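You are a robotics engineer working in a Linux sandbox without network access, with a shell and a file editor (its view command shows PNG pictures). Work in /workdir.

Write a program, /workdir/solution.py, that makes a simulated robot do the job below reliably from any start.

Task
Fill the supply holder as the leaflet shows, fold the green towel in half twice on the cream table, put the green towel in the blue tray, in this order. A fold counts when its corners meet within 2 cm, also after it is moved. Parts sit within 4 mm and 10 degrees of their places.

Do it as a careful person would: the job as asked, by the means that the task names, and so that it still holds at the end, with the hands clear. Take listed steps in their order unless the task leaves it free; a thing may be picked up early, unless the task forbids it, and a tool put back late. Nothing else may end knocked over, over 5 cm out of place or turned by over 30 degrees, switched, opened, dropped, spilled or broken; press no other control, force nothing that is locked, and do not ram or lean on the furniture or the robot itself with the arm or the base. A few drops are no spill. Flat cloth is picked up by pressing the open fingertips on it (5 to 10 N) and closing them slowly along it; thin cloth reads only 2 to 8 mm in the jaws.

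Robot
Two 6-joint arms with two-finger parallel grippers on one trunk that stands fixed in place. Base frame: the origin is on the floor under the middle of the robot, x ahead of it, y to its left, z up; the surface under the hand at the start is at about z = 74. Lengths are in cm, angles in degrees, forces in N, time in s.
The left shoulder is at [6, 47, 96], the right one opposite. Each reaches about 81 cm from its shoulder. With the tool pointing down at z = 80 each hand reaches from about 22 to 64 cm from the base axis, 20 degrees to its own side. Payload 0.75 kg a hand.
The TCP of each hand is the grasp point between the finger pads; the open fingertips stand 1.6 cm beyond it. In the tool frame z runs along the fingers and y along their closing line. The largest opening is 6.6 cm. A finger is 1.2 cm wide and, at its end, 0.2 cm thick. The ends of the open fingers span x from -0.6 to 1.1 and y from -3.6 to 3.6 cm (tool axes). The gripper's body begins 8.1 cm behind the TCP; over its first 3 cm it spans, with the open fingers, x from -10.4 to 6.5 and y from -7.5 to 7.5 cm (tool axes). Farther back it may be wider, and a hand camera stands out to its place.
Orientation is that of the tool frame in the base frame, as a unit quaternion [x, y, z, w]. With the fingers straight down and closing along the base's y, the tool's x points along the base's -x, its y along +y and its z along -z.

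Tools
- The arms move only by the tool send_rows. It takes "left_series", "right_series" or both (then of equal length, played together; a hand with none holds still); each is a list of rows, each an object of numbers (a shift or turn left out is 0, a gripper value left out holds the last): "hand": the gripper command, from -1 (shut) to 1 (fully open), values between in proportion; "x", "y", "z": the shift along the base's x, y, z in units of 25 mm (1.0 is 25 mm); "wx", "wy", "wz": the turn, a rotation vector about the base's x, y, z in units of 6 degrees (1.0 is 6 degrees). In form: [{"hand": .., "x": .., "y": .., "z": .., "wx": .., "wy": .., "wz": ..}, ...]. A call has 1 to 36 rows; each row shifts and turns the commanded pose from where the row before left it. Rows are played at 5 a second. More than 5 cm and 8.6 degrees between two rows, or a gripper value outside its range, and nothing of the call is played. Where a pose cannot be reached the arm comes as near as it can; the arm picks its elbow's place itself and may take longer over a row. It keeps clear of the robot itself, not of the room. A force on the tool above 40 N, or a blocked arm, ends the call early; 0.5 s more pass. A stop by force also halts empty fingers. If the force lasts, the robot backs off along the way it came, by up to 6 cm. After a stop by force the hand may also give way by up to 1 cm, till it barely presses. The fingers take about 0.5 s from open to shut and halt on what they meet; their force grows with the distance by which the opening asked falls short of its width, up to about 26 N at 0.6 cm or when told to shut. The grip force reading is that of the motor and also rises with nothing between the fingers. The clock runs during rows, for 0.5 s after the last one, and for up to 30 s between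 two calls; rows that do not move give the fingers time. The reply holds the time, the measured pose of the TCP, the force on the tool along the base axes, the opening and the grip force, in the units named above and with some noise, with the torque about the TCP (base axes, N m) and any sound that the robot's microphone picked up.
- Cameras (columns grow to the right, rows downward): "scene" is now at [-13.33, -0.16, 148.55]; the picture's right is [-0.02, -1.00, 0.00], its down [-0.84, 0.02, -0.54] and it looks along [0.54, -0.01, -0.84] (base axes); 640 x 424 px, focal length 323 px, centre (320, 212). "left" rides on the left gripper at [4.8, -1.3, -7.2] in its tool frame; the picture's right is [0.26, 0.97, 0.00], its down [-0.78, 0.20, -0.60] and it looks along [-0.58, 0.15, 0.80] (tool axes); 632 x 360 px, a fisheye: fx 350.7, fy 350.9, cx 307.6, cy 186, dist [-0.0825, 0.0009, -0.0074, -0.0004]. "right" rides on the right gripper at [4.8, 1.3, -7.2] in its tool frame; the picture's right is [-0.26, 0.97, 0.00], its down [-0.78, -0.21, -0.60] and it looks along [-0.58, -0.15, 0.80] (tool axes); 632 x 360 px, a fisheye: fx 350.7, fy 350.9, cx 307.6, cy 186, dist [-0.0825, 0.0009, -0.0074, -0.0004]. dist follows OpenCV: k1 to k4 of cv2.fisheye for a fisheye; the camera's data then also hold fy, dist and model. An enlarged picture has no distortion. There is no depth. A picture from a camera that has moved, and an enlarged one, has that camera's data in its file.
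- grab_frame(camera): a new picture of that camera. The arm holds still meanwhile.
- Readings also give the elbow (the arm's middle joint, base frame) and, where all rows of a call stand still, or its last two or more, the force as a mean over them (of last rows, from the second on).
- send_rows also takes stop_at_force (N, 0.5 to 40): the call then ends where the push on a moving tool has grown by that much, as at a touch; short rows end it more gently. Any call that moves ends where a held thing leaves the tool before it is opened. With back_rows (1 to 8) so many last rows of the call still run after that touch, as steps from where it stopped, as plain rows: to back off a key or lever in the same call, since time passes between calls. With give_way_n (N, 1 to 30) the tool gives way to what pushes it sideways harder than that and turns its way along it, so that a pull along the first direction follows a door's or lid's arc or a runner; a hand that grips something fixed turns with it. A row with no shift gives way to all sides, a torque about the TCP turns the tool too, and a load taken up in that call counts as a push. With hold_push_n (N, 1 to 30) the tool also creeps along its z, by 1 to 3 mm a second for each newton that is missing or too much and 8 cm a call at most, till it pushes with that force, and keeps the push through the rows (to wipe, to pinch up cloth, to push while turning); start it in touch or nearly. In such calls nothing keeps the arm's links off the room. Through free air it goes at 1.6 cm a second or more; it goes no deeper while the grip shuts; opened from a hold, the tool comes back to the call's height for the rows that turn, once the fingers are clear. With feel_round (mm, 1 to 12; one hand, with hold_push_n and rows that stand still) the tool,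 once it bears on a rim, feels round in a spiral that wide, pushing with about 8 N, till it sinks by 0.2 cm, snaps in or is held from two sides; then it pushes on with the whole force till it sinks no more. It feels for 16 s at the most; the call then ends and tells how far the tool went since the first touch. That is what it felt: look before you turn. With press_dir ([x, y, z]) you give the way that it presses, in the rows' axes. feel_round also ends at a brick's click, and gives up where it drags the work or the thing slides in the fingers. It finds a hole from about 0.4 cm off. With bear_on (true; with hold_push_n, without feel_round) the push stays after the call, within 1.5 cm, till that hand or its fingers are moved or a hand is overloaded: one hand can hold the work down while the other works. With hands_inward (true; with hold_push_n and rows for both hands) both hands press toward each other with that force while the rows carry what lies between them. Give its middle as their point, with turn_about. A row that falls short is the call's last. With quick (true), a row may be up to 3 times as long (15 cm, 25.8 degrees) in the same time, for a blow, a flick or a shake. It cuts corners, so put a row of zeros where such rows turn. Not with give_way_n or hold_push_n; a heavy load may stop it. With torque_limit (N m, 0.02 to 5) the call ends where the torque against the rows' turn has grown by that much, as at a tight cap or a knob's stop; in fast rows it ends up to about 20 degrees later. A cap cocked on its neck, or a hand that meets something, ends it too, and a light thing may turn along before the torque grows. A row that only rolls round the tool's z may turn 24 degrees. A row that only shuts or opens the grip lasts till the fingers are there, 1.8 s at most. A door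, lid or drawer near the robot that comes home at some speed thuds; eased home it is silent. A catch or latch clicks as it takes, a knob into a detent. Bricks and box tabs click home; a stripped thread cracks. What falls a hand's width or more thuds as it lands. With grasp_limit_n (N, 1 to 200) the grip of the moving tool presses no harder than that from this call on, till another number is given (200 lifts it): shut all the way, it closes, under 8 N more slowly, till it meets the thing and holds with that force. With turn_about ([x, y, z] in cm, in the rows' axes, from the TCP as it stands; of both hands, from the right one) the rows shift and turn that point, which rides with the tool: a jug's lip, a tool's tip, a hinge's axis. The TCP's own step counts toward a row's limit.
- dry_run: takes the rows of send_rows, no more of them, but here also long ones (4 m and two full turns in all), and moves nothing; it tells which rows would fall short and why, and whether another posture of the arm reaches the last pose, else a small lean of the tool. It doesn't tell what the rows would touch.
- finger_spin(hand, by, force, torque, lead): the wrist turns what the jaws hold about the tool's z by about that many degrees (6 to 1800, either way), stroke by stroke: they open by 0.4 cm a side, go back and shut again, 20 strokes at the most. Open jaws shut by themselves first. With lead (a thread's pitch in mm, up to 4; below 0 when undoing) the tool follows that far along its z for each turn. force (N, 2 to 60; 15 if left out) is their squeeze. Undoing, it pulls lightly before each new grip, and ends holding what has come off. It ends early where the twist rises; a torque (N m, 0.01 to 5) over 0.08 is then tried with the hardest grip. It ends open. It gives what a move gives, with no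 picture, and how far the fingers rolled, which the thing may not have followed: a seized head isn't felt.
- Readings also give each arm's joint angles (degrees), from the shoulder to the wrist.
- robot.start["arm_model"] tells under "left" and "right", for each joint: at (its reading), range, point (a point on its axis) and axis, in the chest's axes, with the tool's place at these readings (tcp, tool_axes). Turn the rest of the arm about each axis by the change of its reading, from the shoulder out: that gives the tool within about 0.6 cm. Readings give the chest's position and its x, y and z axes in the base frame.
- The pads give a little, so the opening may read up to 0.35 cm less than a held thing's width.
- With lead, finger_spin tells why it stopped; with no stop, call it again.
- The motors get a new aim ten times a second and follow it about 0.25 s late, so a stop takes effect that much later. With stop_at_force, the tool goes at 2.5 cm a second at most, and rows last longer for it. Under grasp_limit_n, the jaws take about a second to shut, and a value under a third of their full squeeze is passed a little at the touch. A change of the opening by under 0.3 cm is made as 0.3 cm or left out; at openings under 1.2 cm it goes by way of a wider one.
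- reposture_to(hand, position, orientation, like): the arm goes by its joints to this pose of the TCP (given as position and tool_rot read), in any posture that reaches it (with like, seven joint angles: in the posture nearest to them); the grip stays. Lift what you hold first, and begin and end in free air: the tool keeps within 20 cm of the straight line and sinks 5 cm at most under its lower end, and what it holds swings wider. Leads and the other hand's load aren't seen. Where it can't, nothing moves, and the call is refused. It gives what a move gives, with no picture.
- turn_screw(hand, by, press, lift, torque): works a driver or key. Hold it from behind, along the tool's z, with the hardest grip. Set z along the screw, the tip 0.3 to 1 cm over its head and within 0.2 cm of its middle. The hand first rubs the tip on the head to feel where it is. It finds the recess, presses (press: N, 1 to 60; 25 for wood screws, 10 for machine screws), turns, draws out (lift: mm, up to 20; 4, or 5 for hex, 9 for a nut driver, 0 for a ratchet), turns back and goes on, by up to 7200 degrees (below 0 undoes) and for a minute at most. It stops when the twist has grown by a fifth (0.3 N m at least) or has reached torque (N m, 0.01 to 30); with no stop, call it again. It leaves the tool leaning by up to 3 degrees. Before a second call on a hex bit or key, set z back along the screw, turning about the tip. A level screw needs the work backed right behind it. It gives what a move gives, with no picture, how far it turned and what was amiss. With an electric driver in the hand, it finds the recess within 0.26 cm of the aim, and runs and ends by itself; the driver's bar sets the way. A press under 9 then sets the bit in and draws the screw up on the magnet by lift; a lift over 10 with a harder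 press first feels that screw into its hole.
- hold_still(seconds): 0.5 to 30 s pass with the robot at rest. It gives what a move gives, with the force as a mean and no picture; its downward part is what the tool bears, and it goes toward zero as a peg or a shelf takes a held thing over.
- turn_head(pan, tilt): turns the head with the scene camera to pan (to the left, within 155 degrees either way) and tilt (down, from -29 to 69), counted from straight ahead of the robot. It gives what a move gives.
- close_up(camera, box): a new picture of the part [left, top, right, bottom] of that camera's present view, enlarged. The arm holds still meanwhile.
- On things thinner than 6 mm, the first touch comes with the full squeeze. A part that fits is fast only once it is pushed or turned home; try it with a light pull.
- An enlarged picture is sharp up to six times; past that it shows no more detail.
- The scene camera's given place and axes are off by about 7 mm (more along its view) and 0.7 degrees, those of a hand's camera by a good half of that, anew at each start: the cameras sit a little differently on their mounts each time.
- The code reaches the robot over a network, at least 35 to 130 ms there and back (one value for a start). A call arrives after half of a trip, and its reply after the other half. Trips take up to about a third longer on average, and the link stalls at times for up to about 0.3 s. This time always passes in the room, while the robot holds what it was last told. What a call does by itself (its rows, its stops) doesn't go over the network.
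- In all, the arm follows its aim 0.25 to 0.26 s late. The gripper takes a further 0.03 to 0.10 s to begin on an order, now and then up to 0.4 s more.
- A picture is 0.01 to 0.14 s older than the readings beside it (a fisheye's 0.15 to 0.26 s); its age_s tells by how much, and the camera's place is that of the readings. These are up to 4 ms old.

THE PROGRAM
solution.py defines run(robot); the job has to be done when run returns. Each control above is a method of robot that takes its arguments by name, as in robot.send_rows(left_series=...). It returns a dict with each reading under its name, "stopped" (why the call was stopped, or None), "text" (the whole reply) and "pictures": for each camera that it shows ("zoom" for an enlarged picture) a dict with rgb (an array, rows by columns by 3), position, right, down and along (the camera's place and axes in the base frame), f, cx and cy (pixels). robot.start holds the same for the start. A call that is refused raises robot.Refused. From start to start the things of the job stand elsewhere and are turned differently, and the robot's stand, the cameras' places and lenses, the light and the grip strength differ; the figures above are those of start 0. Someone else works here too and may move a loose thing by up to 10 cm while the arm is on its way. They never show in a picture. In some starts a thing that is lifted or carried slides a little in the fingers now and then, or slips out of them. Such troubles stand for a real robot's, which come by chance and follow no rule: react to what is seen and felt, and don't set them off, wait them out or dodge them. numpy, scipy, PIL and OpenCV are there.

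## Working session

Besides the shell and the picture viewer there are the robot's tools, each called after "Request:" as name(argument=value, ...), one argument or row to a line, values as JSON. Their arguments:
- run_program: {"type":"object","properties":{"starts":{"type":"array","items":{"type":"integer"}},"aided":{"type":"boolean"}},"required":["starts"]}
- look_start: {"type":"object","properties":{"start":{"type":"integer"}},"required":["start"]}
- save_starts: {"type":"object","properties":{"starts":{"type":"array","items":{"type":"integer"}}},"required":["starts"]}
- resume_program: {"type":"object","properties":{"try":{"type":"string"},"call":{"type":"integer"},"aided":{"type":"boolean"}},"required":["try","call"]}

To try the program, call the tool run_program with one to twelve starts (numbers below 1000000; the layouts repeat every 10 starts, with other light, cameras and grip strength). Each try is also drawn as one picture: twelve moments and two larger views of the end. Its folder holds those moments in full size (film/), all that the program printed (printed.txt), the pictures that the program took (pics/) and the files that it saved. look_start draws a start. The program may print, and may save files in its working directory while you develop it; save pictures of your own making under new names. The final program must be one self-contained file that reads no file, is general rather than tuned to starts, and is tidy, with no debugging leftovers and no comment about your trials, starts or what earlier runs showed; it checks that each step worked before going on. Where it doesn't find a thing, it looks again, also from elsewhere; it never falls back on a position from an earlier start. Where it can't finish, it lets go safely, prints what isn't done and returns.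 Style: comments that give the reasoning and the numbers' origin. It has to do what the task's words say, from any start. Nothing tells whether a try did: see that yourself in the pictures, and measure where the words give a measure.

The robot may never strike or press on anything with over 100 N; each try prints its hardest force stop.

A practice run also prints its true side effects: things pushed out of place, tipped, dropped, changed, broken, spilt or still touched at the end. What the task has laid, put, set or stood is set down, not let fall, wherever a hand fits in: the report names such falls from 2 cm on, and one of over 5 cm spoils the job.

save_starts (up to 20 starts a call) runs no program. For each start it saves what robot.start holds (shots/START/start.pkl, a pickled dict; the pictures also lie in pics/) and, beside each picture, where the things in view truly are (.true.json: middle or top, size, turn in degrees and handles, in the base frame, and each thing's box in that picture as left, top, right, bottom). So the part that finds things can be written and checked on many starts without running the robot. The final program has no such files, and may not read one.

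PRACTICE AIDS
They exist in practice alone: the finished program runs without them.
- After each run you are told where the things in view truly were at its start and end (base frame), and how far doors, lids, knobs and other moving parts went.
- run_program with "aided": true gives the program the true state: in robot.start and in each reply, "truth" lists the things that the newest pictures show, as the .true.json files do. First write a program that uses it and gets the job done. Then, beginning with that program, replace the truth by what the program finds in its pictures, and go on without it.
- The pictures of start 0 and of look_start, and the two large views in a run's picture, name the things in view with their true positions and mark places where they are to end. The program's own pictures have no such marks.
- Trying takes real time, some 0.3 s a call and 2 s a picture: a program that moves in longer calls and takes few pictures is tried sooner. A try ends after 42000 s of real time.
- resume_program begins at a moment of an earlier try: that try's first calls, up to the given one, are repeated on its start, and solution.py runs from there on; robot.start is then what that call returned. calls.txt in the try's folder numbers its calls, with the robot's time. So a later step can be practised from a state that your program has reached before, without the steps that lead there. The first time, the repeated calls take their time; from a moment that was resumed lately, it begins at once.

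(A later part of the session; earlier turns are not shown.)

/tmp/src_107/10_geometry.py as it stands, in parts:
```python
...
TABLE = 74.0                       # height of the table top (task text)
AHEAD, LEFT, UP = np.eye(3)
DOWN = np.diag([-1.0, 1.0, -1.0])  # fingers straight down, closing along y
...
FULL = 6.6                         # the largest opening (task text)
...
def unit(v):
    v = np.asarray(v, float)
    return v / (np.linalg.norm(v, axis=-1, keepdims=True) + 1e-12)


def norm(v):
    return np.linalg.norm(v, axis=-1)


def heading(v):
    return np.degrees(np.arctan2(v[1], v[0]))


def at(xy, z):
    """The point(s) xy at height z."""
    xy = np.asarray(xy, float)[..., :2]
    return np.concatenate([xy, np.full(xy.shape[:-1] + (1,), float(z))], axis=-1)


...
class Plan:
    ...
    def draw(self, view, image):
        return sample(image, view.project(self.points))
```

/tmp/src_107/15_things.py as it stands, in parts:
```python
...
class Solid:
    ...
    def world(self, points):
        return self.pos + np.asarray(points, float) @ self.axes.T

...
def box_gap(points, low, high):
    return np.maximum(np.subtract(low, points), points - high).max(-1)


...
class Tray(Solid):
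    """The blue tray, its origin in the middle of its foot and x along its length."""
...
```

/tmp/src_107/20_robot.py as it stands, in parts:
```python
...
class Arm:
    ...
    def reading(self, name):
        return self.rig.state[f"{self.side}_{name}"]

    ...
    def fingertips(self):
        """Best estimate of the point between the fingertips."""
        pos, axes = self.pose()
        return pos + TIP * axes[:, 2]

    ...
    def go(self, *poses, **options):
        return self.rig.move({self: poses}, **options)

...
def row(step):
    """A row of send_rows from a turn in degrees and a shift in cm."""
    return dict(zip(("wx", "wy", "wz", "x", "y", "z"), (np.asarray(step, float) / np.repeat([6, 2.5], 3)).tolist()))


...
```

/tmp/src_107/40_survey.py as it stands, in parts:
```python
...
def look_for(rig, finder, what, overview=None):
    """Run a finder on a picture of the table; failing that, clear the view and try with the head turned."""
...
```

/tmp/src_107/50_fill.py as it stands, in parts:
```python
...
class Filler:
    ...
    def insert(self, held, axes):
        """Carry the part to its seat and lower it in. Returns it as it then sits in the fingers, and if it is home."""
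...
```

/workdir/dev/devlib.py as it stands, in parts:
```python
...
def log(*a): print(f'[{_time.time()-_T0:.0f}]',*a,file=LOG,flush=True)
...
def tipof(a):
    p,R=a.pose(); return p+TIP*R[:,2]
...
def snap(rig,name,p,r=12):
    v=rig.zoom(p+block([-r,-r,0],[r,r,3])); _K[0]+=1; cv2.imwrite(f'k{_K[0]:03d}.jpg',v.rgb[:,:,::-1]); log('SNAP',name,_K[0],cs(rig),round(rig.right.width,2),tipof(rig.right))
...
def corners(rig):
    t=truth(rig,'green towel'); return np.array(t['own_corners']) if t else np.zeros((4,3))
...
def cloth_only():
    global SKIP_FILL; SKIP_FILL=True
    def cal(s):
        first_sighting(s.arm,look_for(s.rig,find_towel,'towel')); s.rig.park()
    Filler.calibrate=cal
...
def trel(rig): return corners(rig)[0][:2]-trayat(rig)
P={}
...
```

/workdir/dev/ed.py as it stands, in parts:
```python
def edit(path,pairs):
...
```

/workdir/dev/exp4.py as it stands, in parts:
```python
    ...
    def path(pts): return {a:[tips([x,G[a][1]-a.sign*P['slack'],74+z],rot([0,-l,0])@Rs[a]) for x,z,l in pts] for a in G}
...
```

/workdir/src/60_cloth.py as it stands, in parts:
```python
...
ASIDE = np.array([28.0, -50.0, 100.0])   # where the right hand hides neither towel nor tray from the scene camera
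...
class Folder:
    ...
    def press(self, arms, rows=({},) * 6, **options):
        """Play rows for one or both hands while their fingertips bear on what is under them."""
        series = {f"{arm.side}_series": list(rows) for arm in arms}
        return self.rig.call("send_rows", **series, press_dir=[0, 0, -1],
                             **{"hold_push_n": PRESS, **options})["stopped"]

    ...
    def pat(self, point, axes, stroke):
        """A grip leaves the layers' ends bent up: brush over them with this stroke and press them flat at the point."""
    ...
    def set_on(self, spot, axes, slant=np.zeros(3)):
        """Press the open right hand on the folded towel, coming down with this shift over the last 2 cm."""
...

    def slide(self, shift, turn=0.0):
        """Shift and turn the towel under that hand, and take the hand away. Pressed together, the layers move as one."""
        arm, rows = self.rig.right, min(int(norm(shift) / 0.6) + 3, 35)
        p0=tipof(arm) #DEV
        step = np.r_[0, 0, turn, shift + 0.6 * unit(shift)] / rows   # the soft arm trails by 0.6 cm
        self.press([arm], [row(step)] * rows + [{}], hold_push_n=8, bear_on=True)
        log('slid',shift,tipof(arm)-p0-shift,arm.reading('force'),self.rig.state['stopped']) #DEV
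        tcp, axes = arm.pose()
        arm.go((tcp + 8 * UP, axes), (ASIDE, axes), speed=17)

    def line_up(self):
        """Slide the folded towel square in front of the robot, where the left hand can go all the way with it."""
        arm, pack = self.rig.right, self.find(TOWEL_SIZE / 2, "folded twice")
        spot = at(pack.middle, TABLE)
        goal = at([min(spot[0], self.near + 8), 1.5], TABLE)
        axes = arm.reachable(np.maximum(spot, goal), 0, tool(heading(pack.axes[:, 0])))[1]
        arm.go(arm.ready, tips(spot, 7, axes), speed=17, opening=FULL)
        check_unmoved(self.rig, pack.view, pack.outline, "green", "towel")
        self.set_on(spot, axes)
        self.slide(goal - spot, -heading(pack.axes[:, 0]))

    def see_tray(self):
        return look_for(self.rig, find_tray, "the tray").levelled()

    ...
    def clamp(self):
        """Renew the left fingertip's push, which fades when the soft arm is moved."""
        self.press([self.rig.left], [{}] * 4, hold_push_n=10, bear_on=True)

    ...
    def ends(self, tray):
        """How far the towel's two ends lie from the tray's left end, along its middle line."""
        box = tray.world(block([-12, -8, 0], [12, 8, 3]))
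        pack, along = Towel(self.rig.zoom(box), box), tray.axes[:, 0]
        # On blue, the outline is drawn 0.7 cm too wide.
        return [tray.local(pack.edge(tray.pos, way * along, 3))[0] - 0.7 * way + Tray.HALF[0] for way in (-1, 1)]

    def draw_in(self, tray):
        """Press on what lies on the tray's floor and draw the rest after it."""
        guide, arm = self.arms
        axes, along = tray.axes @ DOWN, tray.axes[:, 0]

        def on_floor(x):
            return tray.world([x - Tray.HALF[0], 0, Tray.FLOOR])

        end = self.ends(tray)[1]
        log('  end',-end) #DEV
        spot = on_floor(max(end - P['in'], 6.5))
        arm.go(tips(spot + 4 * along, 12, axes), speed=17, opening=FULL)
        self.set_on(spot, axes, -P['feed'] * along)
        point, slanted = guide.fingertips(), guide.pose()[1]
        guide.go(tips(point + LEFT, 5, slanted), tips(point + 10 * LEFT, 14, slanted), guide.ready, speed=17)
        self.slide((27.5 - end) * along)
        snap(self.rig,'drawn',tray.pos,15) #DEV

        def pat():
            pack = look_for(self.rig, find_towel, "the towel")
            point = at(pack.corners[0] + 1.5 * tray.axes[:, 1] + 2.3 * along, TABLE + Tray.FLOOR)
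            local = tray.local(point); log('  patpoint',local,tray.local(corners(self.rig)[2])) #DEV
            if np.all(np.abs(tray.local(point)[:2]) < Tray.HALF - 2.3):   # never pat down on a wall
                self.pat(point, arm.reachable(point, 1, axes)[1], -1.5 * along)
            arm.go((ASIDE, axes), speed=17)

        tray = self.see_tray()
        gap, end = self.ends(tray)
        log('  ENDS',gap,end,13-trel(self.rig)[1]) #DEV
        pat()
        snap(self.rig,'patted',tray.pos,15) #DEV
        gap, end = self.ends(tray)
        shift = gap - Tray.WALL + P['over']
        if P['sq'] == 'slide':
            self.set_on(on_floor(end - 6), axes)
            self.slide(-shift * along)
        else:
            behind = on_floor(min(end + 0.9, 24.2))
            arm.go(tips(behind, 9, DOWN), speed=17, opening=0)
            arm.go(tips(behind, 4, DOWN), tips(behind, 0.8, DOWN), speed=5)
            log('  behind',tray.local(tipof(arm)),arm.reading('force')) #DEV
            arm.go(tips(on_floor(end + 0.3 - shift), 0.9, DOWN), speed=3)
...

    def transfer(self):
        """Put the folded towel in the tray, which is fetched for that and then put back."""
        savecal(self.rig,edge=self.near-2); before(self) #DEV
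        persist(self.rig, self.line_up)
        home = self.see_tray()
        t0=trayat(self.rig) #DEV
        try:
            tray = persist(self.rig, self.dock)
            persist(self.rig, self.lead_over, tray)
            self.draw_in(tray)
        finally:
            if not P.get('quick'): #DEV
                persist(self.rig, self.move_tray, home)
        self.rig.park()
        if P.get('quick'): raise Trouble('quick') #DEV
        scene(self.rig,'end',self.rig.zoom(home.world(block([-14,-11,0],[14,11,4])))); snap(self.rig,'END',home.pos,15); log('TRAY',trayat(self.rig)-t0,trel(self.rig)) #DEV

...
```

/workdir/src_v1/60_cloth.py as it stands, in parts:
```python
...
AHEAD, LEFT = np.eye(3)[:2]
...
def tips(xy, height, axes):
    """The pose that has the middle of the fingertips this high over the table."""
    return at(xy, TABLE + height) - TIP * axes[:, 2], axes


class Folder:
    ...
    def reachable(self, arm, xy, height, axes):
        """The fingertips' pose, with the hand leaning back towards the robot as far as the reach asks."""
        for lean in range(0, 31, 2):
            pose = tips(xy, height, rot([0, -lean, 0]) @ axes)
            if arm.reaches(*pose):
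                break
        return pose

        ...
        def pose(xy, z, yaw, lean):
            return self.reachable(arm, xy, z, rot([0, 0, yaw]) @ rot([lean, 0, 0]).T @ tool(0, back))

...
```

```bash
cd /workdir && cp -r src /tmp/src_108 && cat dev/ed.py && cat dev/devlib.py && sed -n 1,321p src/20_robot.py
```

```text
def edit(path,pairs):
    s=open(path).read()
    for a,b in pairs:
        if isinstance(a,tuple):
            i=s.index(a[0]); j=s.index(a[1],i) if a[1] else len(s); s=s[:i]+b+s[j:]
        else:
            assert s.count(a)==1,(path,s.count(a),a); s=s.replace(a,b)
    open(path,'w').write(s)

# ---- dev helpers
import pickle as _pickle
LOG=open('log.txt','w')
np.set_printoptions(precision=2,suppress=True,linewidth=200)
import time as _time
_T0=_time.time()
def log(*a): print(f'[{_time.time()-_T0:.0f}]',*a,file=LOG,flush=True)
def truth(rig,name):
    for t in rig.state.get('truth',[]):
        if t['name']==name: return t
def st(arm):
    p,R=arm.pose()
    return f"{arm.side} t={arm.rig.state['t']} p={p} w={rotvec(R@DOWN.T)} F={arm.reading('force')} width={arm.width} gf={arm.reading('gripper_force')}"
def fold_err(rig):
    t=truth(rig,'green towel');c=np.array(t['own_corners']);return f"L {c[3]-c[0]} R {c[2]-c[1]} open {t['lies_open']} top {t['top_z']}"
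def tipof(a):
    p,R=a.pose(); return p+TIP*R[:,2]
_K=[0]
def keep(view,things,others=(),mask=None):
    im=view.rgb.copy()
    if mask is not None: im[mask>0]=im[mask>0]//2+np.uint8([40,0,0])
    for t in things:
        for a in seen_edges(view,t,others,mask)[1]: cv2.circle(im,(int(a[0]*16),int(a[1]*16)),11,(0,255,255),-1,cv2.LINE_AA,4)
    _K[0]+=1; cv2.imwrite(f'k{_K[0]:03d}.jpg',im[:,:,::-1])
def tpart(rig,name):
    t=next((t for t in rig.state.get('truth',[]) if all(w in t['name'] for w in name.split())),None)
    return t and (t['centre'],t['tilt'])
def tfoot(rig,part):
    t=next((t for t in rig.state.get('truth',[]) if all(w in t['name'] for w in part.name.split())),None)
    return t and (np.array(t['centre'])-[0,0,part.height/2+74.8],t['tilt'])

def cs(rig,shot=None):
    if shot is not None: rig.zoom(shot+block([-17,-22,0],[17,22,5]))
    t=truth(rig,'green towel')
    if not t: return 'no truth'
    c=np.array(t['own_corners']);return f"{(c[0]).round(1).tolist()}+{(c[1:]-c[0]).round(1).tolist()} max {norm(c[:,None]-c[None]).max():.1f} top {t['top_z']}"
def keept(t):
    im=t.plan.draw(t.view,t.view.rgb)[90:-90,90:-90].copy()
    for a in t.plan.index(t.outline[::3])-90: im[int(np.clip(a[1],0,im.shape[0]-1)),int(np.clip(a[0],0,im.shape[1]-1))]=(255,0,0)
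    _K[0]+=1; cv2.imwrite(f'k{_K[0]:03d}.jpg',np.rot90(im.transpose(1,0,2),2)[:,:,::-1])

def snap(rig,name,p,r=12):
    v=rig.zoom(p+block([-r,-r,0],[r,r,3])); _K[0]+=1; cv2.imwrite(f'k{_K[0]:03d}.jpg',v.rgb[:,:,::-1]); log('SNAP',name,_K[0],cs(rig),round(rig.right.width,2),tipof(rig.right))
def savecal(rig,**k):
    _pickle.dump(dict(k,arms=[{n:getattr(a,n,None) for n in ('sightings','weights','mount','model')} for a in (rig.left,rig.right)],err=rig.scene_error,frame={n:(v if n!='rgb' else None) for n,v in rig.frame.__dict__.items()}),open('cal.pkl','wb'))
def loadcal(robot):
    import base64
    c=_pickle.loads(base64.b64decode(CAL)); st0=dict(robot.start); st0['arm_model']={s:d['model'] for s,d in zip(('left','right'),c['arms'])}
    class R: start=st0
    rig=Rig(R); rig.robot=robot
    for a,d in zip((rig.left,rig.right),c['arms']): a.__dict__.update(d)
    rig.scene_error=c['err']; rig.frame=View.__new__(View); rig.frame.__dict__.update(c['frame'])
    return rig,c
def corners(rig):
    t=truth(rig,'green towel'); return np.array(t['own_corners']) if t else np.zeros((4,3))
SKIP_FILL=False
def shot(arm,name):
    v=arm.view(arm.rig.call("grab_frame",camera=arm.side)["pictures"][arm.side]); _K[0]+=1
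    im=v.rgb[:,:,::-1].copy(); cv2.putText(im,f'{name} {arm.width:.2f}',(200,20),0,.6,(255,0,255),2); cv2.imwrite(f'k{_K[0]:03d}.jpg',im); log('SHOT',name,_K[0],arm.width,tipof(arm),cs(arm.rig))
def saveview(a,name):
    v=a.view(a.rig.call('grab_frame',camera=a.side)['pictures'][a.side]); _pickle.dump({k:x for k,x in v.__dict__.items() if k!='maps'},open(f'{name}_{a.side}.pkl','wb'))
def draw(robot,**k):
    rng=np.random.default_rng(int(abs(robot.start['left_position'][0]*1e4+robot.start['pictures']['scene']['rgb'].sum())))
    return {n:v[rng.integers(len(v))] for n,v in k.items()}
def pat(rig,spots,z=1.0):
    arm=rig.right; pack=look_for(rig,find_towel,'towel'); c=pack.corners
    for a,b in spots:
        p=c[1]+a*AHEAD+b*unit(c[0]-c[1]); R=tool(90)
        arm.go(tips(p,9,R),tips(p,4,R),speed=17,opening=0.3); arm.go(tips(p,z,R),speed=5); log('  pat',tipof(arm),arm.reading('force')); arm.go(tips(p,7,R),speed=12)
    rig.park(); snap(rig,'PATTED',pack.middle)
def after(*a): pass
def cloth_only():
    global SKIP_FILL; SKIP_FILL=True
    def cal(s):
        first_sighting(s.arm,look_for(s.rig,find_towel,'towel')); s.rig.park()
    Filler.calibrate=cal
def rel(rig):
    t=truth(rig,'blue tray'); c=corners(rig)
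    return (c[0]-t['centre'])[:2] if t else None

REC=[]
def record(arm,name,**k):
    v=arm.view(arm.rig.call("grab_frame",camera=arm.side)["pictures"][arm.side])
    REC.append(dict(k,name=name,P=dict(P),width=arm.width,corners=corners(arm.rig),view={n:x for n,x in v.__dict__.items() if n!='maps'}))
    _pickle.dump(REC,open('rec.pkl','wb')); log('REC',name,len(REC)-1,arm.width,cs(arm.rig))
def before(self): pass

SCN=[]
def scene(rig,name,v):
    SCN.append(dict(name=name,corners=corners(rig),tip=tipof(rig.right),view={n:x for n,x in v.__dict__.items() if n!='maps'})); _pickle.dump(SCN,open('scn.pkl','wb'))

def trayat(rig):
    t=truth(rig,'blue tray'); return np.array(t['centre'][:2]) if t else np.zeros(2)
def trel(rig): return corners(rig)[0][:2]-trayat(rig)
P={}
def tpose(rig,part):
    t=next((t for t in rig.state.get('truth',[]) if all(w in t['name'] for w in part.name.split())),None)
    return t and {k:t[k] for k in t if k not in('name','size','box','handles')}
FV=[]
def saveview2(v,f,part):
    pk=lambda t:(type(t).__name__,getattr(t,'name',None),t.pos,t.axes)
    FV.append(dict(view={n:x for n,x in v.__dict__.items() if n!='maps'},width=f.arm.width,part=pk(part),others=[pk(t) for t in f.others(part)+[f.holder,f.leaflet]],truth=tpose(f.rig,part))); _pickle.dump(FV,open('fv.pkl','wb'))

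# ---------------------------------------------------------------- arms

def finger_rings(opening):
    """Cross-sections of both fingers from tip to root, in tool axes, four corners each (measured in side views)."""
    sections = [(1.7, -0.5, 0.75, 0.0, 0.25), (0.85, -0.75, 0.95, 0.0, 0.5), (0.0, -1.0, 1.1, 0.0, 0.8),
                (-1.0, -1.35, 1.3, 0.05, 1.2), (-2.0, -1.7, 1.5, 0.1, 1.6), (-3.0, -2.15, 1.8, 0.15, 2.0),
                (-4.0, -2.6, 2.1, 0.2, 2.3), (-5.5, -3.1, 2.8, 0.3, 2.7)]   # z, x from, x to, inner and outer face
    return np.array([[[[x, side * (opening / 2 + y), z] for x in (x0, x1) for y in (inner, outer)]
                      for z, x0, x1, inner, outer in sections] for side in (-1, 1)])


def hand_points(opening):
    """Points on the outside of the hand, in tool axes: fingers, their rail, and the cameras on both sides."""
    rings = finger_rings(opening)
    boxes = [([-2, -7.6, -9.8], [2, 7.6, -7.3]), ([2, -2.3, -9.4], [6.4, 2.3, -7.0]),
             ([-12, -2.3, -13.8], [-7, 2.3, -9.4])]
    solid = [np.stack(np.meshgrid(*(np.linspace(a, b, int((b - a) / 1.5) + 2) for a, b in zip(*box))), -1)
             for box in boxes]
    return np.vstack([p.reshape(-1, 3) for p in [rings, (rings[:, :, 1] + rings[:, :, 3]) / 2] + solid])


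def tool(yaw=0.0, lean=0.0):
    """Tool axes: fingers down, the hand leaning towards the robot by lean, all turned about the vertical by yaw."""
    return rot([0, 0, yaw]) @ rot([0, -lean, 0]) @ DOWN


def tips(xy, height, axes):
    """The pose that has the middle of the fingertips this high over the table."""
    return at(xy, TABLE + height) - TIP * axes[:, 2], axes


class Arm:
    """One arm: its kinematics and what has been learned of the error of its readings.

    'True' poses are in the frame of the scene camera, in which everything is located.
    """

    JOINTS = [0, 1, 3, 4, 5, 6]    # the third of the seven listed joints is locked
    REACH = 59.3                   # shoulder to wrist: 60.6 when stretched, less a margin
    WRIST = 20.0                   # wrist to TCP (arm model)
    # Degrees that each joint's command has to go back before friction lets the joint follow. Measured by
    # reversing them, and taken a little low so as not to overshoot; the shoulder's holds at 50 cm of reach.
    PLAY = np.array([0.35, 1.3, 0.9, 0.2, 0.1, 0.0])

    def __init__(self, rig, side):
        self.rig, self.side = rig, side
        self.sign = 1 if side == "left" else -1
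        self.model = rig.state["arm_model"][side]
        self.chest = np.array(rig.state["chest position"], float)
        self.shoulder = self.chest + self.model["point"][1]
        self.ready = [32, self.sign * 38, 98], DOWN   # on the robot's side of the things, and over them
        self.sightings = []        # (read TCP, Jacobian, error as turn and shift)
        self.mount = None          # true less given place of the hand camera, tool axes
        self.lead = np.zeros(6)    # where each joint's command stands in its play, from -1 to 1

    def reading(self, name):
        return self.rig.state[f"{self.side}_{name}"]

    @property
    def width(self):
        return self.reading("grip_width")

    def read_pose(self):
        return np.array(self.reading("position"), float), Rotation.from_quat(self.reading("tool_rot")).as_matrix()

    def _kinematics(self, angles):
        """TCP, tool axes, and the Jacobian (turn, shift) per degree of each joint."""
        m, turn, shift, axes, points = self.model, np.eye(3), self.chest, [], []
        for j in self.JOINTS:
            axis, point = np.array(m["axis"][j]), np.array(m["point"][j])
            axes.append(turn @ axis)
            points.append(turn @ point + shift)
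            step = rot(axis * (angles[j] - m["at"][j]))
            shift, turn = shift + turn @ (point - step @ point), turn @ step
        tcp, axes = turn @ m["tcp"] + shift, np.array(axes)
        jacobian = np.hstack([axes, np.radians(np.cross(axes, tcp - np.array(points)))]).T
        return tcp, turn @ np.array(m["tool_axes"]).T, jacobian

    def _jacobian_at(self, pos, axes):
        angles = np.array(self.reading("joint angles"), float)
        for _ in range(25):
            tcp, tool, jacobian = self._kinematics(angles)
            miss = np.r_[rotvec(axes @ tool.T), pos - tcp]
            if norm(miss) < 0.3:
                break
            step = np.linalg.solve(jacobian.T @ jacobian + 1e-3 * np.eye(6), jacobian.T @ miss)
            angles[self.JOINTS] += step / max(1, np.abs(step).max() / 20)
        return jacobian

    @staticmethod
    def _covariance(a, b):
        """Prior of the error at two poses: offsets of the joints (the wrist's are the large ones),
        the scene camera's own error, and a part that changes over a hand's length or two."""
        joints = np.diag(np.square([1.0, 1.0, 1.0, 4.0, 2.0, 3.0]))
        common = np.diag(np.square([0.5] * 3 + [1.0] * 3))
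        local = np.diag(np.square([0.5] * 3 + [0.35] * 3)) * np.exp(-0.5 * (norm(a[0] - b[0]) / 15) ** 2)
        return a[1] @ joints @ b[1].T + common + local

    def learn(self, pos, axes):
        """Note that the tool is truly at this pose now."""
        read_pos, read_axes = self.read_pose()
        error = np.r_[rotvec(axes @ read_axes.T), pos - read_pos]
        self.sightings = [s for s in self.sightings if norm(s[0] - read_pos) > 2.5]
        self.sightings.append((read_pos, self._jacobian_at(read_pos, read_axes), error))
        play = np.diag(np.square(([0.35] * 3 + [0.15] * 3) * len(self.sightings)))
        gram = np.block([[self._covariance(a, b) for b in self.sightings] for a in self.sightings])
        self.weights = np.linalg.solve(gram + play, np.concatenate([s[2] for s in self.sightings]))

    def error(self, pos, axes):
        """Expected error (turn, shift) of the readings at a pose: a Gaussian process over the sightings."""
        if not self.sightings:
            return np.zeros(6)
        here = (pos, self._jacobian_at(pos, axes))
        return np.hstack([self._covariance(here, s) for s in self.sightings]) @ self.weights

    def pose(self):
        """Best estimate of the true pose."""
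        pos, axes = self.read_pose()
        error = self.error(pos, axes)
        return pos + error[3:], rot(error[:3]) @ axes

    def fingertips(self):
        """Best estimate of the point between the fingertips."""
        pos, axes = self.pose()
        return pos + TIP * axes[:, 2]

    def to_reading(self, pos, axes):
        """What the arm will read when it is truly at this pose."""
        error = np.zeros(6)
        for _ in range(2):
            error = self.error(pos - error[3:], rot(-error[:3]) @ axes)
        return pos - error[3:], rot(-error[:3]) @ axes

    def reaches(self, pos, axes):
        pos, axes = self.to_reading(np.asarray(pos, float), axes)
        return norm(pos - self.WRIST * axes[:, 2] - self.shoulder) < self.REACH

    def lean_for(self, xy, height, axes):
        """How far the hand has to lean back towards the robot for its fingertips to reach this place."""
        leans = (lean for lean in range(0, 30, 2) if self.reaches(*tips(xy, height, rot([0, -lean, 0]) @ axes)))
        return next(leans, 30)

    def reachable(self, xy, height, axes):
        """The fingertips' pose, with as much of that lean as the reach asks."""
        return tips(xy, height, rot([0, -self.lean_for(xy, height, axes), 0]) @ axes)

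    def look(self):
        """A hand picture, its camera placed by the best estimate; view.tcp and view.tool are the pose with it."""
        self.rig.call("hold_still", seconds=0.5)  # the picture is up to 0.26 s old: let the arm settle
        return self.view(self.rig.call("grab_frame", camera=self.side)["pictures"][self.side])

    def view(self, picture):
        view, (read_pos, read_axes) = View(picture), self.read_pose()
        if self.mount is not None:
            view.pos = view.pos + read_axes @ self.mount
        view = view.moved(self.error(read_pos, read_axes), read_pos)
        view.tcp, view.tool = self.pose()
        return view

    def correct(self, change):
        """Learn from a picture whose camera had to be moved by change (about the TCP) to fit."""
        pos, axes = self.pose()
        self.learn(pos + change[3:], rot(change[:3]) @ axes)

    def go(self, *poses, **options):
        return self.rig.move({self: poses}, **options)

    def can_go(self, *poses):
        """Whether the robot itself expects to get through these poses."""
        reply = self.rig.robot.dry_run(**{f"{self.side}_series": [row(leg) for leg in self.legs(poses)]})
        return not reply.get(f"{self.side} hand would fall short")

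    def legs(self, poses):
        """The (turn, shift) from each of these true poses to the next, beginning where the tool is."""
        read = [self.read_pose()] + [self.to_reading(np.asarray(p, float), r) for p, r in poses]
        return [np.r_[rotvec(b[1] @ a[1].T), b[0] - a[0]] for a, b in zip(read, read[1:])]

    def rows(self, steps):
        """Rows for these steps (turn, shift), with the play added for each joint that reverses."""
        angles, rows = np.array(self.reading("joint angles"), float), []
        for step in steps:
            tcp, _, jacobian = self._kinematics(angles)
            turns = np.linalg.solve(jacobian.T @ jacobian + 1e-5 * np.eye(6), jacobian.T @ step).clip(-20, 20)
            angles[self.JOINTS] += turns
            cross = np.clip(self.lead + np.clip(turns / 0.08, -1, 1), -1, 1) - self.lead
            self.lead += cross
            play = self.PLAY * [1, norm((tcp - self.shoulder)[:2]) / 50, 1, 1, 1, 1]
            rows.append(row(step + jacobian @ (cross * play / 2)))
        return rows

    def nudge(self, point, shift, down=0.0):
        """Shift a point of the tool (tool axes) sideways by a few millimetres while the tool sinks by down.

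        The shift is left to the wrist, whose play is the smallest: half a centimetre tilts the tool by under
        two degrees, and shoulder and elbow need not reverse. A small roll to and fro keeps the wrist from sticking.
        """
        axes = self.pose()[1]
        wrist = self._kinematics(np.array(self.reading("joint angles"), float))[2][:, 3:5]
        moves = wrist[3:] + np.radians(np.cross(wrist[:3].T, axes @ point)).T
        step = wrist @ np.linalg.lstsq(moves[:2], shift[:2], rcond=0.1)[0].clip(-3, 3) - np.r_[0, 0, 0, UP * down]
        roll = np.r_[2 * self.read_pose()[1][:, 2], 0, 0, 0]
        return self.send(self.rows([step / 2 + roll, step / 2 - roll]))["stopped"]

    def send(self, rows, **options):
        return self.rig.call("send_rows", **{f"{self.side}_series": rows}, **options)

    def grip(self, width, rows=3, **options):
        return self.send([{"hand": hand_value(width)}] + [{}] * (rows - 1), **options)


def hand_value(width):
    """Gripper command for an opening in cm."""
    return float(np.clip(2 * width / FULL - 1, -1, 1))


def row(step):
    """A row of send_rows from a turn in degrees and a shift in cm."""
    return dict(zip(("wx", "wy", "wz", "x", "y", "z"), (np.asarray(step, float) / np.repeat([6, 2.5], 3)).tolist()))


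SCENE_PIVOT = np.array([50.0, 0.0, TABLE])


class Rig:
    """The robot with its latest readings."""

    def __init__(self, robot):
        self.robot, self.state = robot, dict(robot.start)
        self.left, self.right = Arm(self, "left"), Arm(self, "right")
        self.frame = None                 # the scene camera's whole view, for aiming its enlargements
        self.scene_error = np.zeros(6)    # its true less its given place: turn about SCENE_PIVOT, shift

    def call(self, name, **arguments):
        reply = getattr(self.robot, name)(**arguments)
        self.state.update(reply)
        return reply

    def play(self, paths, speed, opening):
        """Send the rows that lead through these poses. Returns why the robot stopped, or None."""
        steps = {arm: [] for arm in paths}
        for legs in zip(*(arm.legs(poses) for arm, poses in paths.items())):
            # Five rows a second; 3.4 cm and 6 degrees a row leave room for the play under the rows' limit.
            count = int(np.ceil(max(max(norm(leg[3:]) * 5 / min(speed, 17), norm(leg[:3]) / 6, 2) for leg in legs)))
            for arm, leg in zip(paths, legs):
                steps[arm] += [leg / count] * count
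        series = {arm: arm.rows(steps[arm]) for arm in paths}
        for rows in series.values():
            if opening is not None:
                rows[0]["hand"] = hand_value(opening)
        for first in range(0, len(next(iter(series.values()))), 36):
            part = slice(first, first + 36)
            ends = {arm: arm.read_pose()[0] + np.sum(steps[arm][part], axis=0)[3:] for arm in paths}
            stopped = self.call("send_rows", **{f"{arm.side}_series": series[arm][part] for arm in paths})["stopped"]
            if stopped or any(norm(arm.read_pose()[0] - ends[arm]) > 4 for arm in paths):
                break
        return stopped

    def move(self, paths, speed=15.0, opening=None, cloth=False):
        """Lead one or both tools through lists of true poses, at speed cm/s. Tells whether they got there.

        A pose that is out of reach ends the robot's call, so the move goes on from there to the next one. Cloth
        that settles flatter in the fingers also ends it, as if it had left them: then the move is just resumed.
        """
        for _ in range(5):
            routes = {arm: np.array([arm.pose()[0]] + [pos for pos, _ in poses]) for arm, poses in paths.items()}
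            stopped = self.play(paths, speed, opening)
            gaps = [norm(route - arm.pose()[0]) for arm, route in routes.items()]
            if not stopped and max(gap[-1] for gap in gaps) < 2.5:
                return True
            log('  SHORT',[(a.side,a.pose()[0],r[1:].ravel()) for a,r in routes.items()],stopped and stopped[:70],self.state['text'][:200]) #DEV
            if stopped and not (cloth and "left the tool" in stopped):
                break
            if not stopped and len(gaps[0]) == 2:   # it is the last pose that is out of reach
                break
            detours = sum(gap[:-1] + gap[1:] - norm(np.diff(route, axis=0))
                          for gap, route in zip(gaps, routes.values()))
            leg = min(np.argmin(detours) + (not stopped), len(detours) - 1)
            paths = {arm: poses[leg:] for arm, poses in paths.items()}
        return False

    def park(self):
        """Both hands up and to the sides, where they hide nothing from the scene camera."""
        self.move({arm: [([25, arm.sign * 50, 108], DOWN)] for arm in (self.left, self.right)}, speed=20)

    def withdraw(self):
        """Let go of anything in the fingers, go straight up out of the way of things, and park."""
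        arms = (self.left, self.right)
        for arm in arms:
            arm.grip(arm.width + 1.5)   # no wider, as other things may stand close by
        self.move({arm: [(at(pos, max(pos[2], TABLE + 14)), axes)] for arm in arms for pos, axes in [arm.pose()]}, 12)
        self.park()

    def aim_head(self, pan, tilt):
        self.call("turn_head", pan=pan, tilt=tilt)
        self.call("hold_still", seconds=0.5)
        self.frame = View(self.call("grab_frame", camera="scene")["pictures"]["scene"])

    def zoom(self, points, margin=4):
        """An enlarged scene picture that shows these points."""
        frame = self.frame.moved(self.scene_error, SCENE_PIVOT)
        uv = frame.project(np.asarray(points, float).reshape(-1, 3))
        low = np.clip(uv.min(0) - margin, 0, frame.size - 20)
        high = np.clip(uv.max(0) + margin, low + 19, frame.size - 1)
        reply = self.call("close_up", camera="scene", box=[int(v) for v in np.r_[low, high]])
        return View(reply["pictures"]["zoom"]).moved(self.scene_error, SCENE_PIVOT)


def persist(rig, step, *arguments, tries=3, regroup=None):
    """Do a step, starting it afresh with empty, parked hands (and after regroup) at each setback."""
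    for _ in range(tries):
        try:
            return step(*arguments)
        except Setback as setback:
            reason = str(setback)
            print(f"Setback: {reason}.")
            log('SETBACK',reason) #DEV
            rig.withdraw()
            if regroup:
                regroup()
    raise Trouble(reason)
```

```bash
cd /workdir && cat > /tmp/e.py <<'EOF'
import sys; sys.path.insert(0,'dev')
from ed import edit
edit('src/60_cloth.py',[
(("    def slide(self, shift, turn=0.0):","    def line_up(self):"),'''    def slide(self, *shifts, turn=0.0):
        """Shift and turn the towel under that hand, and take the hand away. So pressed, the layers move as one."""
        arm = self.rig.right
        for shift in shifts:
            p0=tipof(arm) #DEV
            rows = min(int(norm(shift) / 0.6) + 3, 35)
            step = np.r_[0, 0, turn, shift + 0.6 * unit(shift)] / rows   # the soft arm trails by 0.6 cm
            self.press([arm], [row(step)] * rows + [{}], hold_push_n=8, bear_on=True)
            log('slid',shift,tipof(arm)-p0-shift,arm.reading('force'),self.rig.state['stopped']) #DEV
        tcp, axes = arm.pose()
        arm.go((tcp + 8 * UP, axes), (ASIDE, axes), speed=17)

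'''),
("self.slide(goal - spot, -heading(pack.axes[:, 0]))","self.slide(goal - spot, turn=-heading(pack.axes[:, 0]))"),
(("    def draw_in(self, tray):","    def transfer(self):"),'''    def draw_in(self, tray):
        """Press on what lies on the tray's floor and draw the rest after it."""
        guide, arm = self.arms
        axes, along = tray.axes @ DOWN, tray.axes[:, 0]
        end = self.ends(tray)[1]
        log('  end',-end) #DEV
        spot = tray.on_floor(max(end - P['in'], 6.5))
        arm.go(tips(spot + 4 * along, 12, axes), speed=17, opening=FULL)
        # The towel slopes down from the wall. Pressed straight down, its top layers would be drawn away from the clamp.
        self.set_on(spot, axes, -2.5 * along)
        point, slanted = guide.fingertips(), guide.pose()[1]
        guide.go(tips(point + LEFT, 5, slanted), tips(point + 10 * LEFT, 14, slanted), guide.ready, speed=17)
        self.slide((P['draw'] - end) * along)
        snap(self.rig,'drawn',tray.pos,15) #DEV

    def square_up(self):
        """Even the layers' ends by sliding them against the tray's end wall, then press the corners flat."""
        arm, tray = self.rig.right, self.see_tray()
        axes, along = tray.axes @ DOWN, tray.axes[:, 0]
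        gap, end = self.ends(tray)
        log('  ENDS',gap,end,13-trel(self.rig)[1]) #DEV
        self.set_on(tray.on_floor(end - 6), axes)
        self.slide(-(gap - Tray.WALL + P['over']) * along, *([P['back'] * along] if P['back'] else []))
        snap(self.rig,'squared',tray.pos,15); log('  GAP',13-trel(self.rig)[1]) #DEV
        tray = self.see_tray()
        pack = look_for(self.rig, find_towel, "the towel")
        point = at(pack.corners[0] + 1.5 * tray.axes[:, 1] + 2.3 * along, TABLE + Tray.FLOOR)
        local = tray.local(point); log('  patpoint',local,tray.local(corners(self.rig)[2])) #DEV
        if np.all(np.abs(tray.local(point)[:2]) < Tray.HALF - 2.3):   # never pat down on a wall
            self.pat(point, arm.reachable(point, 1, axes)[1], -1.5 * along)
        arm.go((ASIDE, axes), speed=17)
        snap(self.rig,'patted',tray.pos,15) #DEV

'''),
("            self.draw_in(tray)\n","            self.draw_in(tray)\n            self.square_up()\n"),
])
EOF
python3 /tmp/e.py; grep -n "class Tray" -A45 src/15_things.py; grep -n "class Towel" -A75 src/40_survey.py src/15_things.py | cut -d- -f3- | head -130; cat dev/mock.py
```

```text
171:class Tray(Solid):
172-    """The blue tray, its origin in the middle of its foot and x along its length."""
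173-
174-    HALF, HEIGHT, WALL, FLOOR = np.array([13.0, 10.0]), 3.5, 0.3, 0.4
175-
176-    def gap(self, points):
177-        hollow = box_gap(points, at(self.WALL - self.HALF, self.FLOOR), at(self.HALF - self.WALL, 99))
178-        return np.maximum(box_gap(points, at(-self.HALF, 0), at(self.HALF, self.HEIGHT)), -hollow)
179-
180-    def edges(self, eye):
181-        corners = self.HALF * [[1, 1], [1, -1], [-1, -1], [-1, 1], [1, 1]]
182-        return np.vstack([line(at(a, z), at(b, z), 0.5)
183-                          for a, b in zip(corners, corners[1:]) for z in (0, self.HEIGHT)])
184-
185-
186-# ---------------------------------------------------------------- seeing
187-
188-# Hue (degrees), saturation and brightness (table = 1) of each colour, once the picture is balanced on the table.
189-COLOURS = {"red": ((-25, 10), (0.42, 2), (0.2, 9)), "orange": ((15, 34), (0.6, 2), (0.3, 9)),
190-           "yellow": ((38, 68), (0.56, 2), (0.4, 9)), "green": ((100, 170), (0.3, 2), (0.12, 9)),
191-           "blue": ((198, 238), (0.33, 2), (0.15, 9)), "wood": ((17, 38), (0.4, 0.7), (0.25, 1.0)),
192-           "black": ((-99, 999), (-1, 0.5), (-1, 0.42)), "white": ((-99, 999), (-1, 0.19), (0.6, 9)),
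193-           "grey": ((-99, 999), (-1, 0.17), (0.35, 9)), "cream": ((28, 62), (0.15, 0.37), (0.55, 1.5)),
194-           "shaded white": ((-99, 999), (-1, 0.38), (0.36, 9)), "shaded black": ((-99, 999), (-1, 2), (-1, 0.2))}
195-CREAM, PAPER = np.array([1.0, 0.93, 0.75]), np.array([1.1, 1.05, 0.96])   # table and leaflet in the same light
196-
197-
198-def table_colour(view):
199-    """Exposure and colour cast differ between pictures; the bare table is the commonest bright, pale tint."""
200-    uv = np.dstack(np.meshgrid(np.arange(0, view.size[0], 4), np.arange(0, view.size[1], 4)))
201-    rgb = blur(view.rgb, 1.5)[::4, ::4] + 1
202-    hue, saturation, value = cv2.cvtColor(rgb, cv2.COLOR_RGB2HSV).transpose(2, 0, 1)
203-    pale = (saturation < 0.46) & (value > 40) & (view.rays(uv)[..., 2] < -0.6)   # flatter rays meet the wall
204-    if pale.sum() < 60:
205-        return 160 * CREAM
206-    # Yellowish tints are preferred to the leaflet's white, but a cold cast turns the table white, too.
207-    weights = np.where((hue > 25) & (hue < 100) & (saturation > 0.09), 1, 0.3) * rgb[..., 1] ** 2
208-    rgb, tints = rgb[pale], np.log(rgb[pale][:, ::2] / rgb[pale][:, 1:2])
209-    alike = norm(tints[::len(tints) // 200 + 1, None] - tints) < 0.07
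210-    rgb = rgb[alike[np.argmax(alike @ weights[pale])]]
211-    return np.median(rgb[rgb[:, 1] >= np.percentile(rgb[:, 1], 30)], axis=0)
212-
213-
214-def colour_map(view, name):
215-    """For each pixel, from 0 to 1, how well it has that colour."""
216-    if name not in view.maps:
src/40_survey.py:135:class Towel:
    """The towel as a scene picture shows it from above: its green pattern, its outline, and the outline's
    corners (near left, near right, far right, far left)."""

    def __init__(self, view, rough):
        self.view, self.plan = view, Plan(rough.min(0) - 12, rough.max(0) + 12, 0.1, TABLE + 0.1)
        self.pattern = self.plan.draw(view, greenness(view.rgb))
        patches = blobs(self.pattern > 0.05, close=10, least=10 / self.plan.cell ** 2)
        if not patches:
            raise Setback("the towel is not where it should be")
        checks = filled(patches[0], self.plan.shape)
        # Its pale stripes reach up to 0.7 cm beyond the green checks, and are a tenth greener than the table.
        top = blur(self.plan.draw(view, view.rgb), 0.8) + 2
        tint = np.log(top[..., 1] / top[..., 0])
        bare = self.plan.draw(view, colour_map(view, "cream")) * (1 - cv2.dilate(checks, disc(9)))
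        tint -= blur(tint * bare, 20) / (blur(bare, 20) + 1e-6)
        cloth = checks | (tint > 0.06) & (top.min(2) > 30) & cv2.dilate(checks, disc(7))
        self.outline = self.plan.place(blobs(cv2.morphologyEx(cloth, cv2.MORPH_OPEN, disc(1)), close=10)[0])
        self.middle = (self.outline.min(0) + self.outline.max(0)) / 2
        angle = cv2.minAreaRect(self.outline[:, :2].astype(np.float32))[2]
        self.axes = rot([0, 0, (angle + 45) % 90 - 45])
        ways = np.array([[-1, 1, 0], [-1, -1, 0], [1, -1, 0], [1, 1, 0]]) @ self.axes.T
        self.corners = self.outline[np.argmax(self.outline @ ways.T, axis=0)]
        self.size = np.ptp(np.percentile(self.outline @ self.axes, [8, 92], axis=0), axis=0)[:2]

    def edge(self, point, way, half=1.2):
        """Where a path 2 * half wide through point, going that way, leaves the towel."""
        offsets = self.outline - at(point, self.plan.z)
        along = offsets[np.abs(offsets @ np.cross(UP, way)) < half] @ way
        if not len(along):
            raise Setback("the towel lies out of shape")
        return at(point, TABLE) + way * along.max()


def find_towel(rig, overview):
    plan = Plan(*WORK_AREA, 0.3, TABLE)
    for contour in blobs(plan.draw(overview, colour_map(overview, "green")) > 0.4, close=4, least=60 / 0.09)[:1]:
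        rough = plan.place(contour)
        return Towel(rig.zoom(block(rough.min(0) - [3, 3, 0], rough.max(0) + [3, 3, 2])), rough)
    return None


def look_for(rig, finder, what, overview=None):
    """Run a finder on a picture of the table; failing that, clear the view and try with the head turned."""
    found = finder(rig, overview or rig.zoom(OVERVIEW))
    for head in HEAD_VIEWS if found is None else ():
        rig.park()
        rig.aim_head(*head)
        found = finder(rig, rig.zoom(OVERVIEW))
        if found is not None:
            if head != HEAD_VIEWS[0]:
                rig.aim_head(*HEAD_VIEWS[0])
            break
    if found is None:
        raise Trouble(f"cannot find {what}")
    return found


def level_scene(rig, holder, tray, eye):
    """Correct the scene camera, along its view and about the forward axis, so that both things stand on the table."""
    places = np.array([holder.world([Holder.DEPTH / 2, 0, 0]), tray.pos])
    along = unit(SCENE_PIVOT - eye)
    slopes = np.c_[np.radians(places[:, 1] - SCENE_PIVOT[1]), [along[2]] * 2]
    roll, shift = np.linalg.solve(slopes.T @ slopes + np.diag([0.1, 0.02]), slopes.T @ (TABLE - places[:, 2]))
    rig.scene_error = np.r_[roll, 0, 0, shift * along]
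    return [thing.moved(rig.scene_error, SCENE_PIVOT).levelled() for thing in (holder, tray)]


def locate(view, part, feet, others=(), mask=None, lift=0.0):
    """The part standing at the best of these places, or None. lift is how far its height may be off."""
    part = part.posed(part.pos, np.eye(3))
    foot, score = best_foot(view, part, feet, mask)
    if score < 0.55:
        return None
    part = part.posed(foot, np.eye(3))
    pixels = view.focal[0] / norm(foot - view.pos)   # per cm
"""Smoke test of solution.py's cloth steps with a kinematic dummy robot (no physics)."""
import pickle,os,copy,sys,numpy as np
from scipy.spatial.transform import Rotation as Ro
src=open('/workdir/solution.py').read(); start=pickle.load(open('/workdir/shots/1/start.pkl','rb'))
os.makedirs('/tmp/mock',exist_ok=True); os.chdir('/tmp/mock')
G={'__name__':'sol'}; exec(compile(src,'solution.py','exec'),G)
class Robot:
    class Refused(Exception): pass
    def __init__(s):
        s.start=start; s.st={k:copy.deepcopy(v) for k,v in start.items() if k!='pictures'}; s.n=0
        s.st['truth']=[dict(name='green towel',own_corners=np.zeros((4,3)).tolist(),top_z=75,lies_open=1),dict(name='blue tray',centre=[45,-33,75])]
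    def reply(s,**k): s.n+=1; return dict(s.st,stopped=None,text='',**k)
    def send_rows(s,left_series=None,right_series=None,**o):
        for side,rows in (('left',left_series),('right',right_series)):
            if rows is None: continue
            assert 1<=len(rows)<=36,len(rows)
            for r in rows:
                d=np.array([r.get(k,0) for k in 'xyz'])*2.5; w=np.array([r.get(k,0) for k in('wx','wy','wz')])*6
                assert np.isfinite(d).all() and np.linalg.norm(d)<=5 and np.linalg.norm(w)<=8.6,(d,w)
                s.st[side+'_position']=(s.st[side+'_position']+d).tolist()
                s.st[side+'_tool_rot']=(Ro.from_rotvec(np.radians(w))*Ro.from_quat(s.st[side+'_tool_rot'])).as_quat().tolist()
                if 'hand' in r: assert -1<=r['hand']<=1; s.st[side+'_grip_width']=max(0.6,(r['hand']+1)*3.3)
        return s.reply()
    def dry_run(s,**k): return s.reply()
    def hold_still(s,**k): return s.reply()
    def turn_head(s,**k): return s.reply()
    def grab_frame(s,camera): return s.reply(pictures={camera:start['pictures'][camera]})
    def close_up(s,camera,box): return s.reply(pictures={'zoom':start['pictures'][camera]})
real=G['Folder'].find
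G['Folder'].find=lambda self,size,what,*a,**k: G['look_for'](self.rig,G['find_towel'],'towel')
G['sight_towel']=G['sight_thing']=lambda *a,**k: True
G['first_sighting']=G['check_unmoved']=lambda *a,**k: None
G['Arm'].rows=lambda self,steps:[G['row'](s) for s in steps]
G['Folder'].check_stowed=lambda s: None
G['Folder'].ends=lambda s,t:[3.,12.]
_mt=G['Folder'].move_tray
def mt(s,goal,*a,**k):
    s.see_tray=lambda:goal
    return _mt(s,goal,*a,**k)
G['Folder'].move_tray=mt
def survey(rig):
    rig.aim_head(0,55); ov=rig.zoom(G['OVERVIEW']); tray=G['look_for'](rig,G['find_tray'],'tray')
    class F:
        def __init__(s): s.arm,s.rig=rig.left,rig
        def calibrate(s): pass
        def fill(s): pass
    return F(),G['Folder'](rig,30,tray)
G['survey']=survey
r=Robot(); G['run'](r); print('mock ok, calls',r.n)
```

```bash
cd /workdir && cat > /tmp/e.py <<'EOF'
import sys; sys.path.insert(0,'dev')
from ed import edit
edit('src/15_things.py',[('''    def gap(self, points):
        hollow = box_gap(points, at(self.WALL - self.HALF''','''    def on_floor(self, x):
        """The point of the floor's middle line that is this far from the tray's first end."""
        return self.world([x - self.HALF[0], 0, self.FLOOR])

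    def gap(self, points):
        hollow = box_gap(points, at(self.WALL - self.HALF''')])
EOF
python3 /tmp/e.py; cat > dev/exp61.py <<'EOF'
_run=run
def record(*a,**k): pass
def run(robot):
    P.update(draw(robot,over=[-0.4,0.3],back=[0,1.5],**{'in':[4.0,4.5]}),short=3.45,draw=26.3)
    log('VAR',P)
    cloth_only(); return _run(robot)
EOF
./build.sh dev/exp61.py && python3 dev/mock.py && python3 dev/lint.py
```

```text
All done.
mock ok, calls 187
undefined {'CAL'}
unused ['st', 'fold_err', 'tpart', 'loadcal', 'saveview', 'after', 'rel']
self? set()
```

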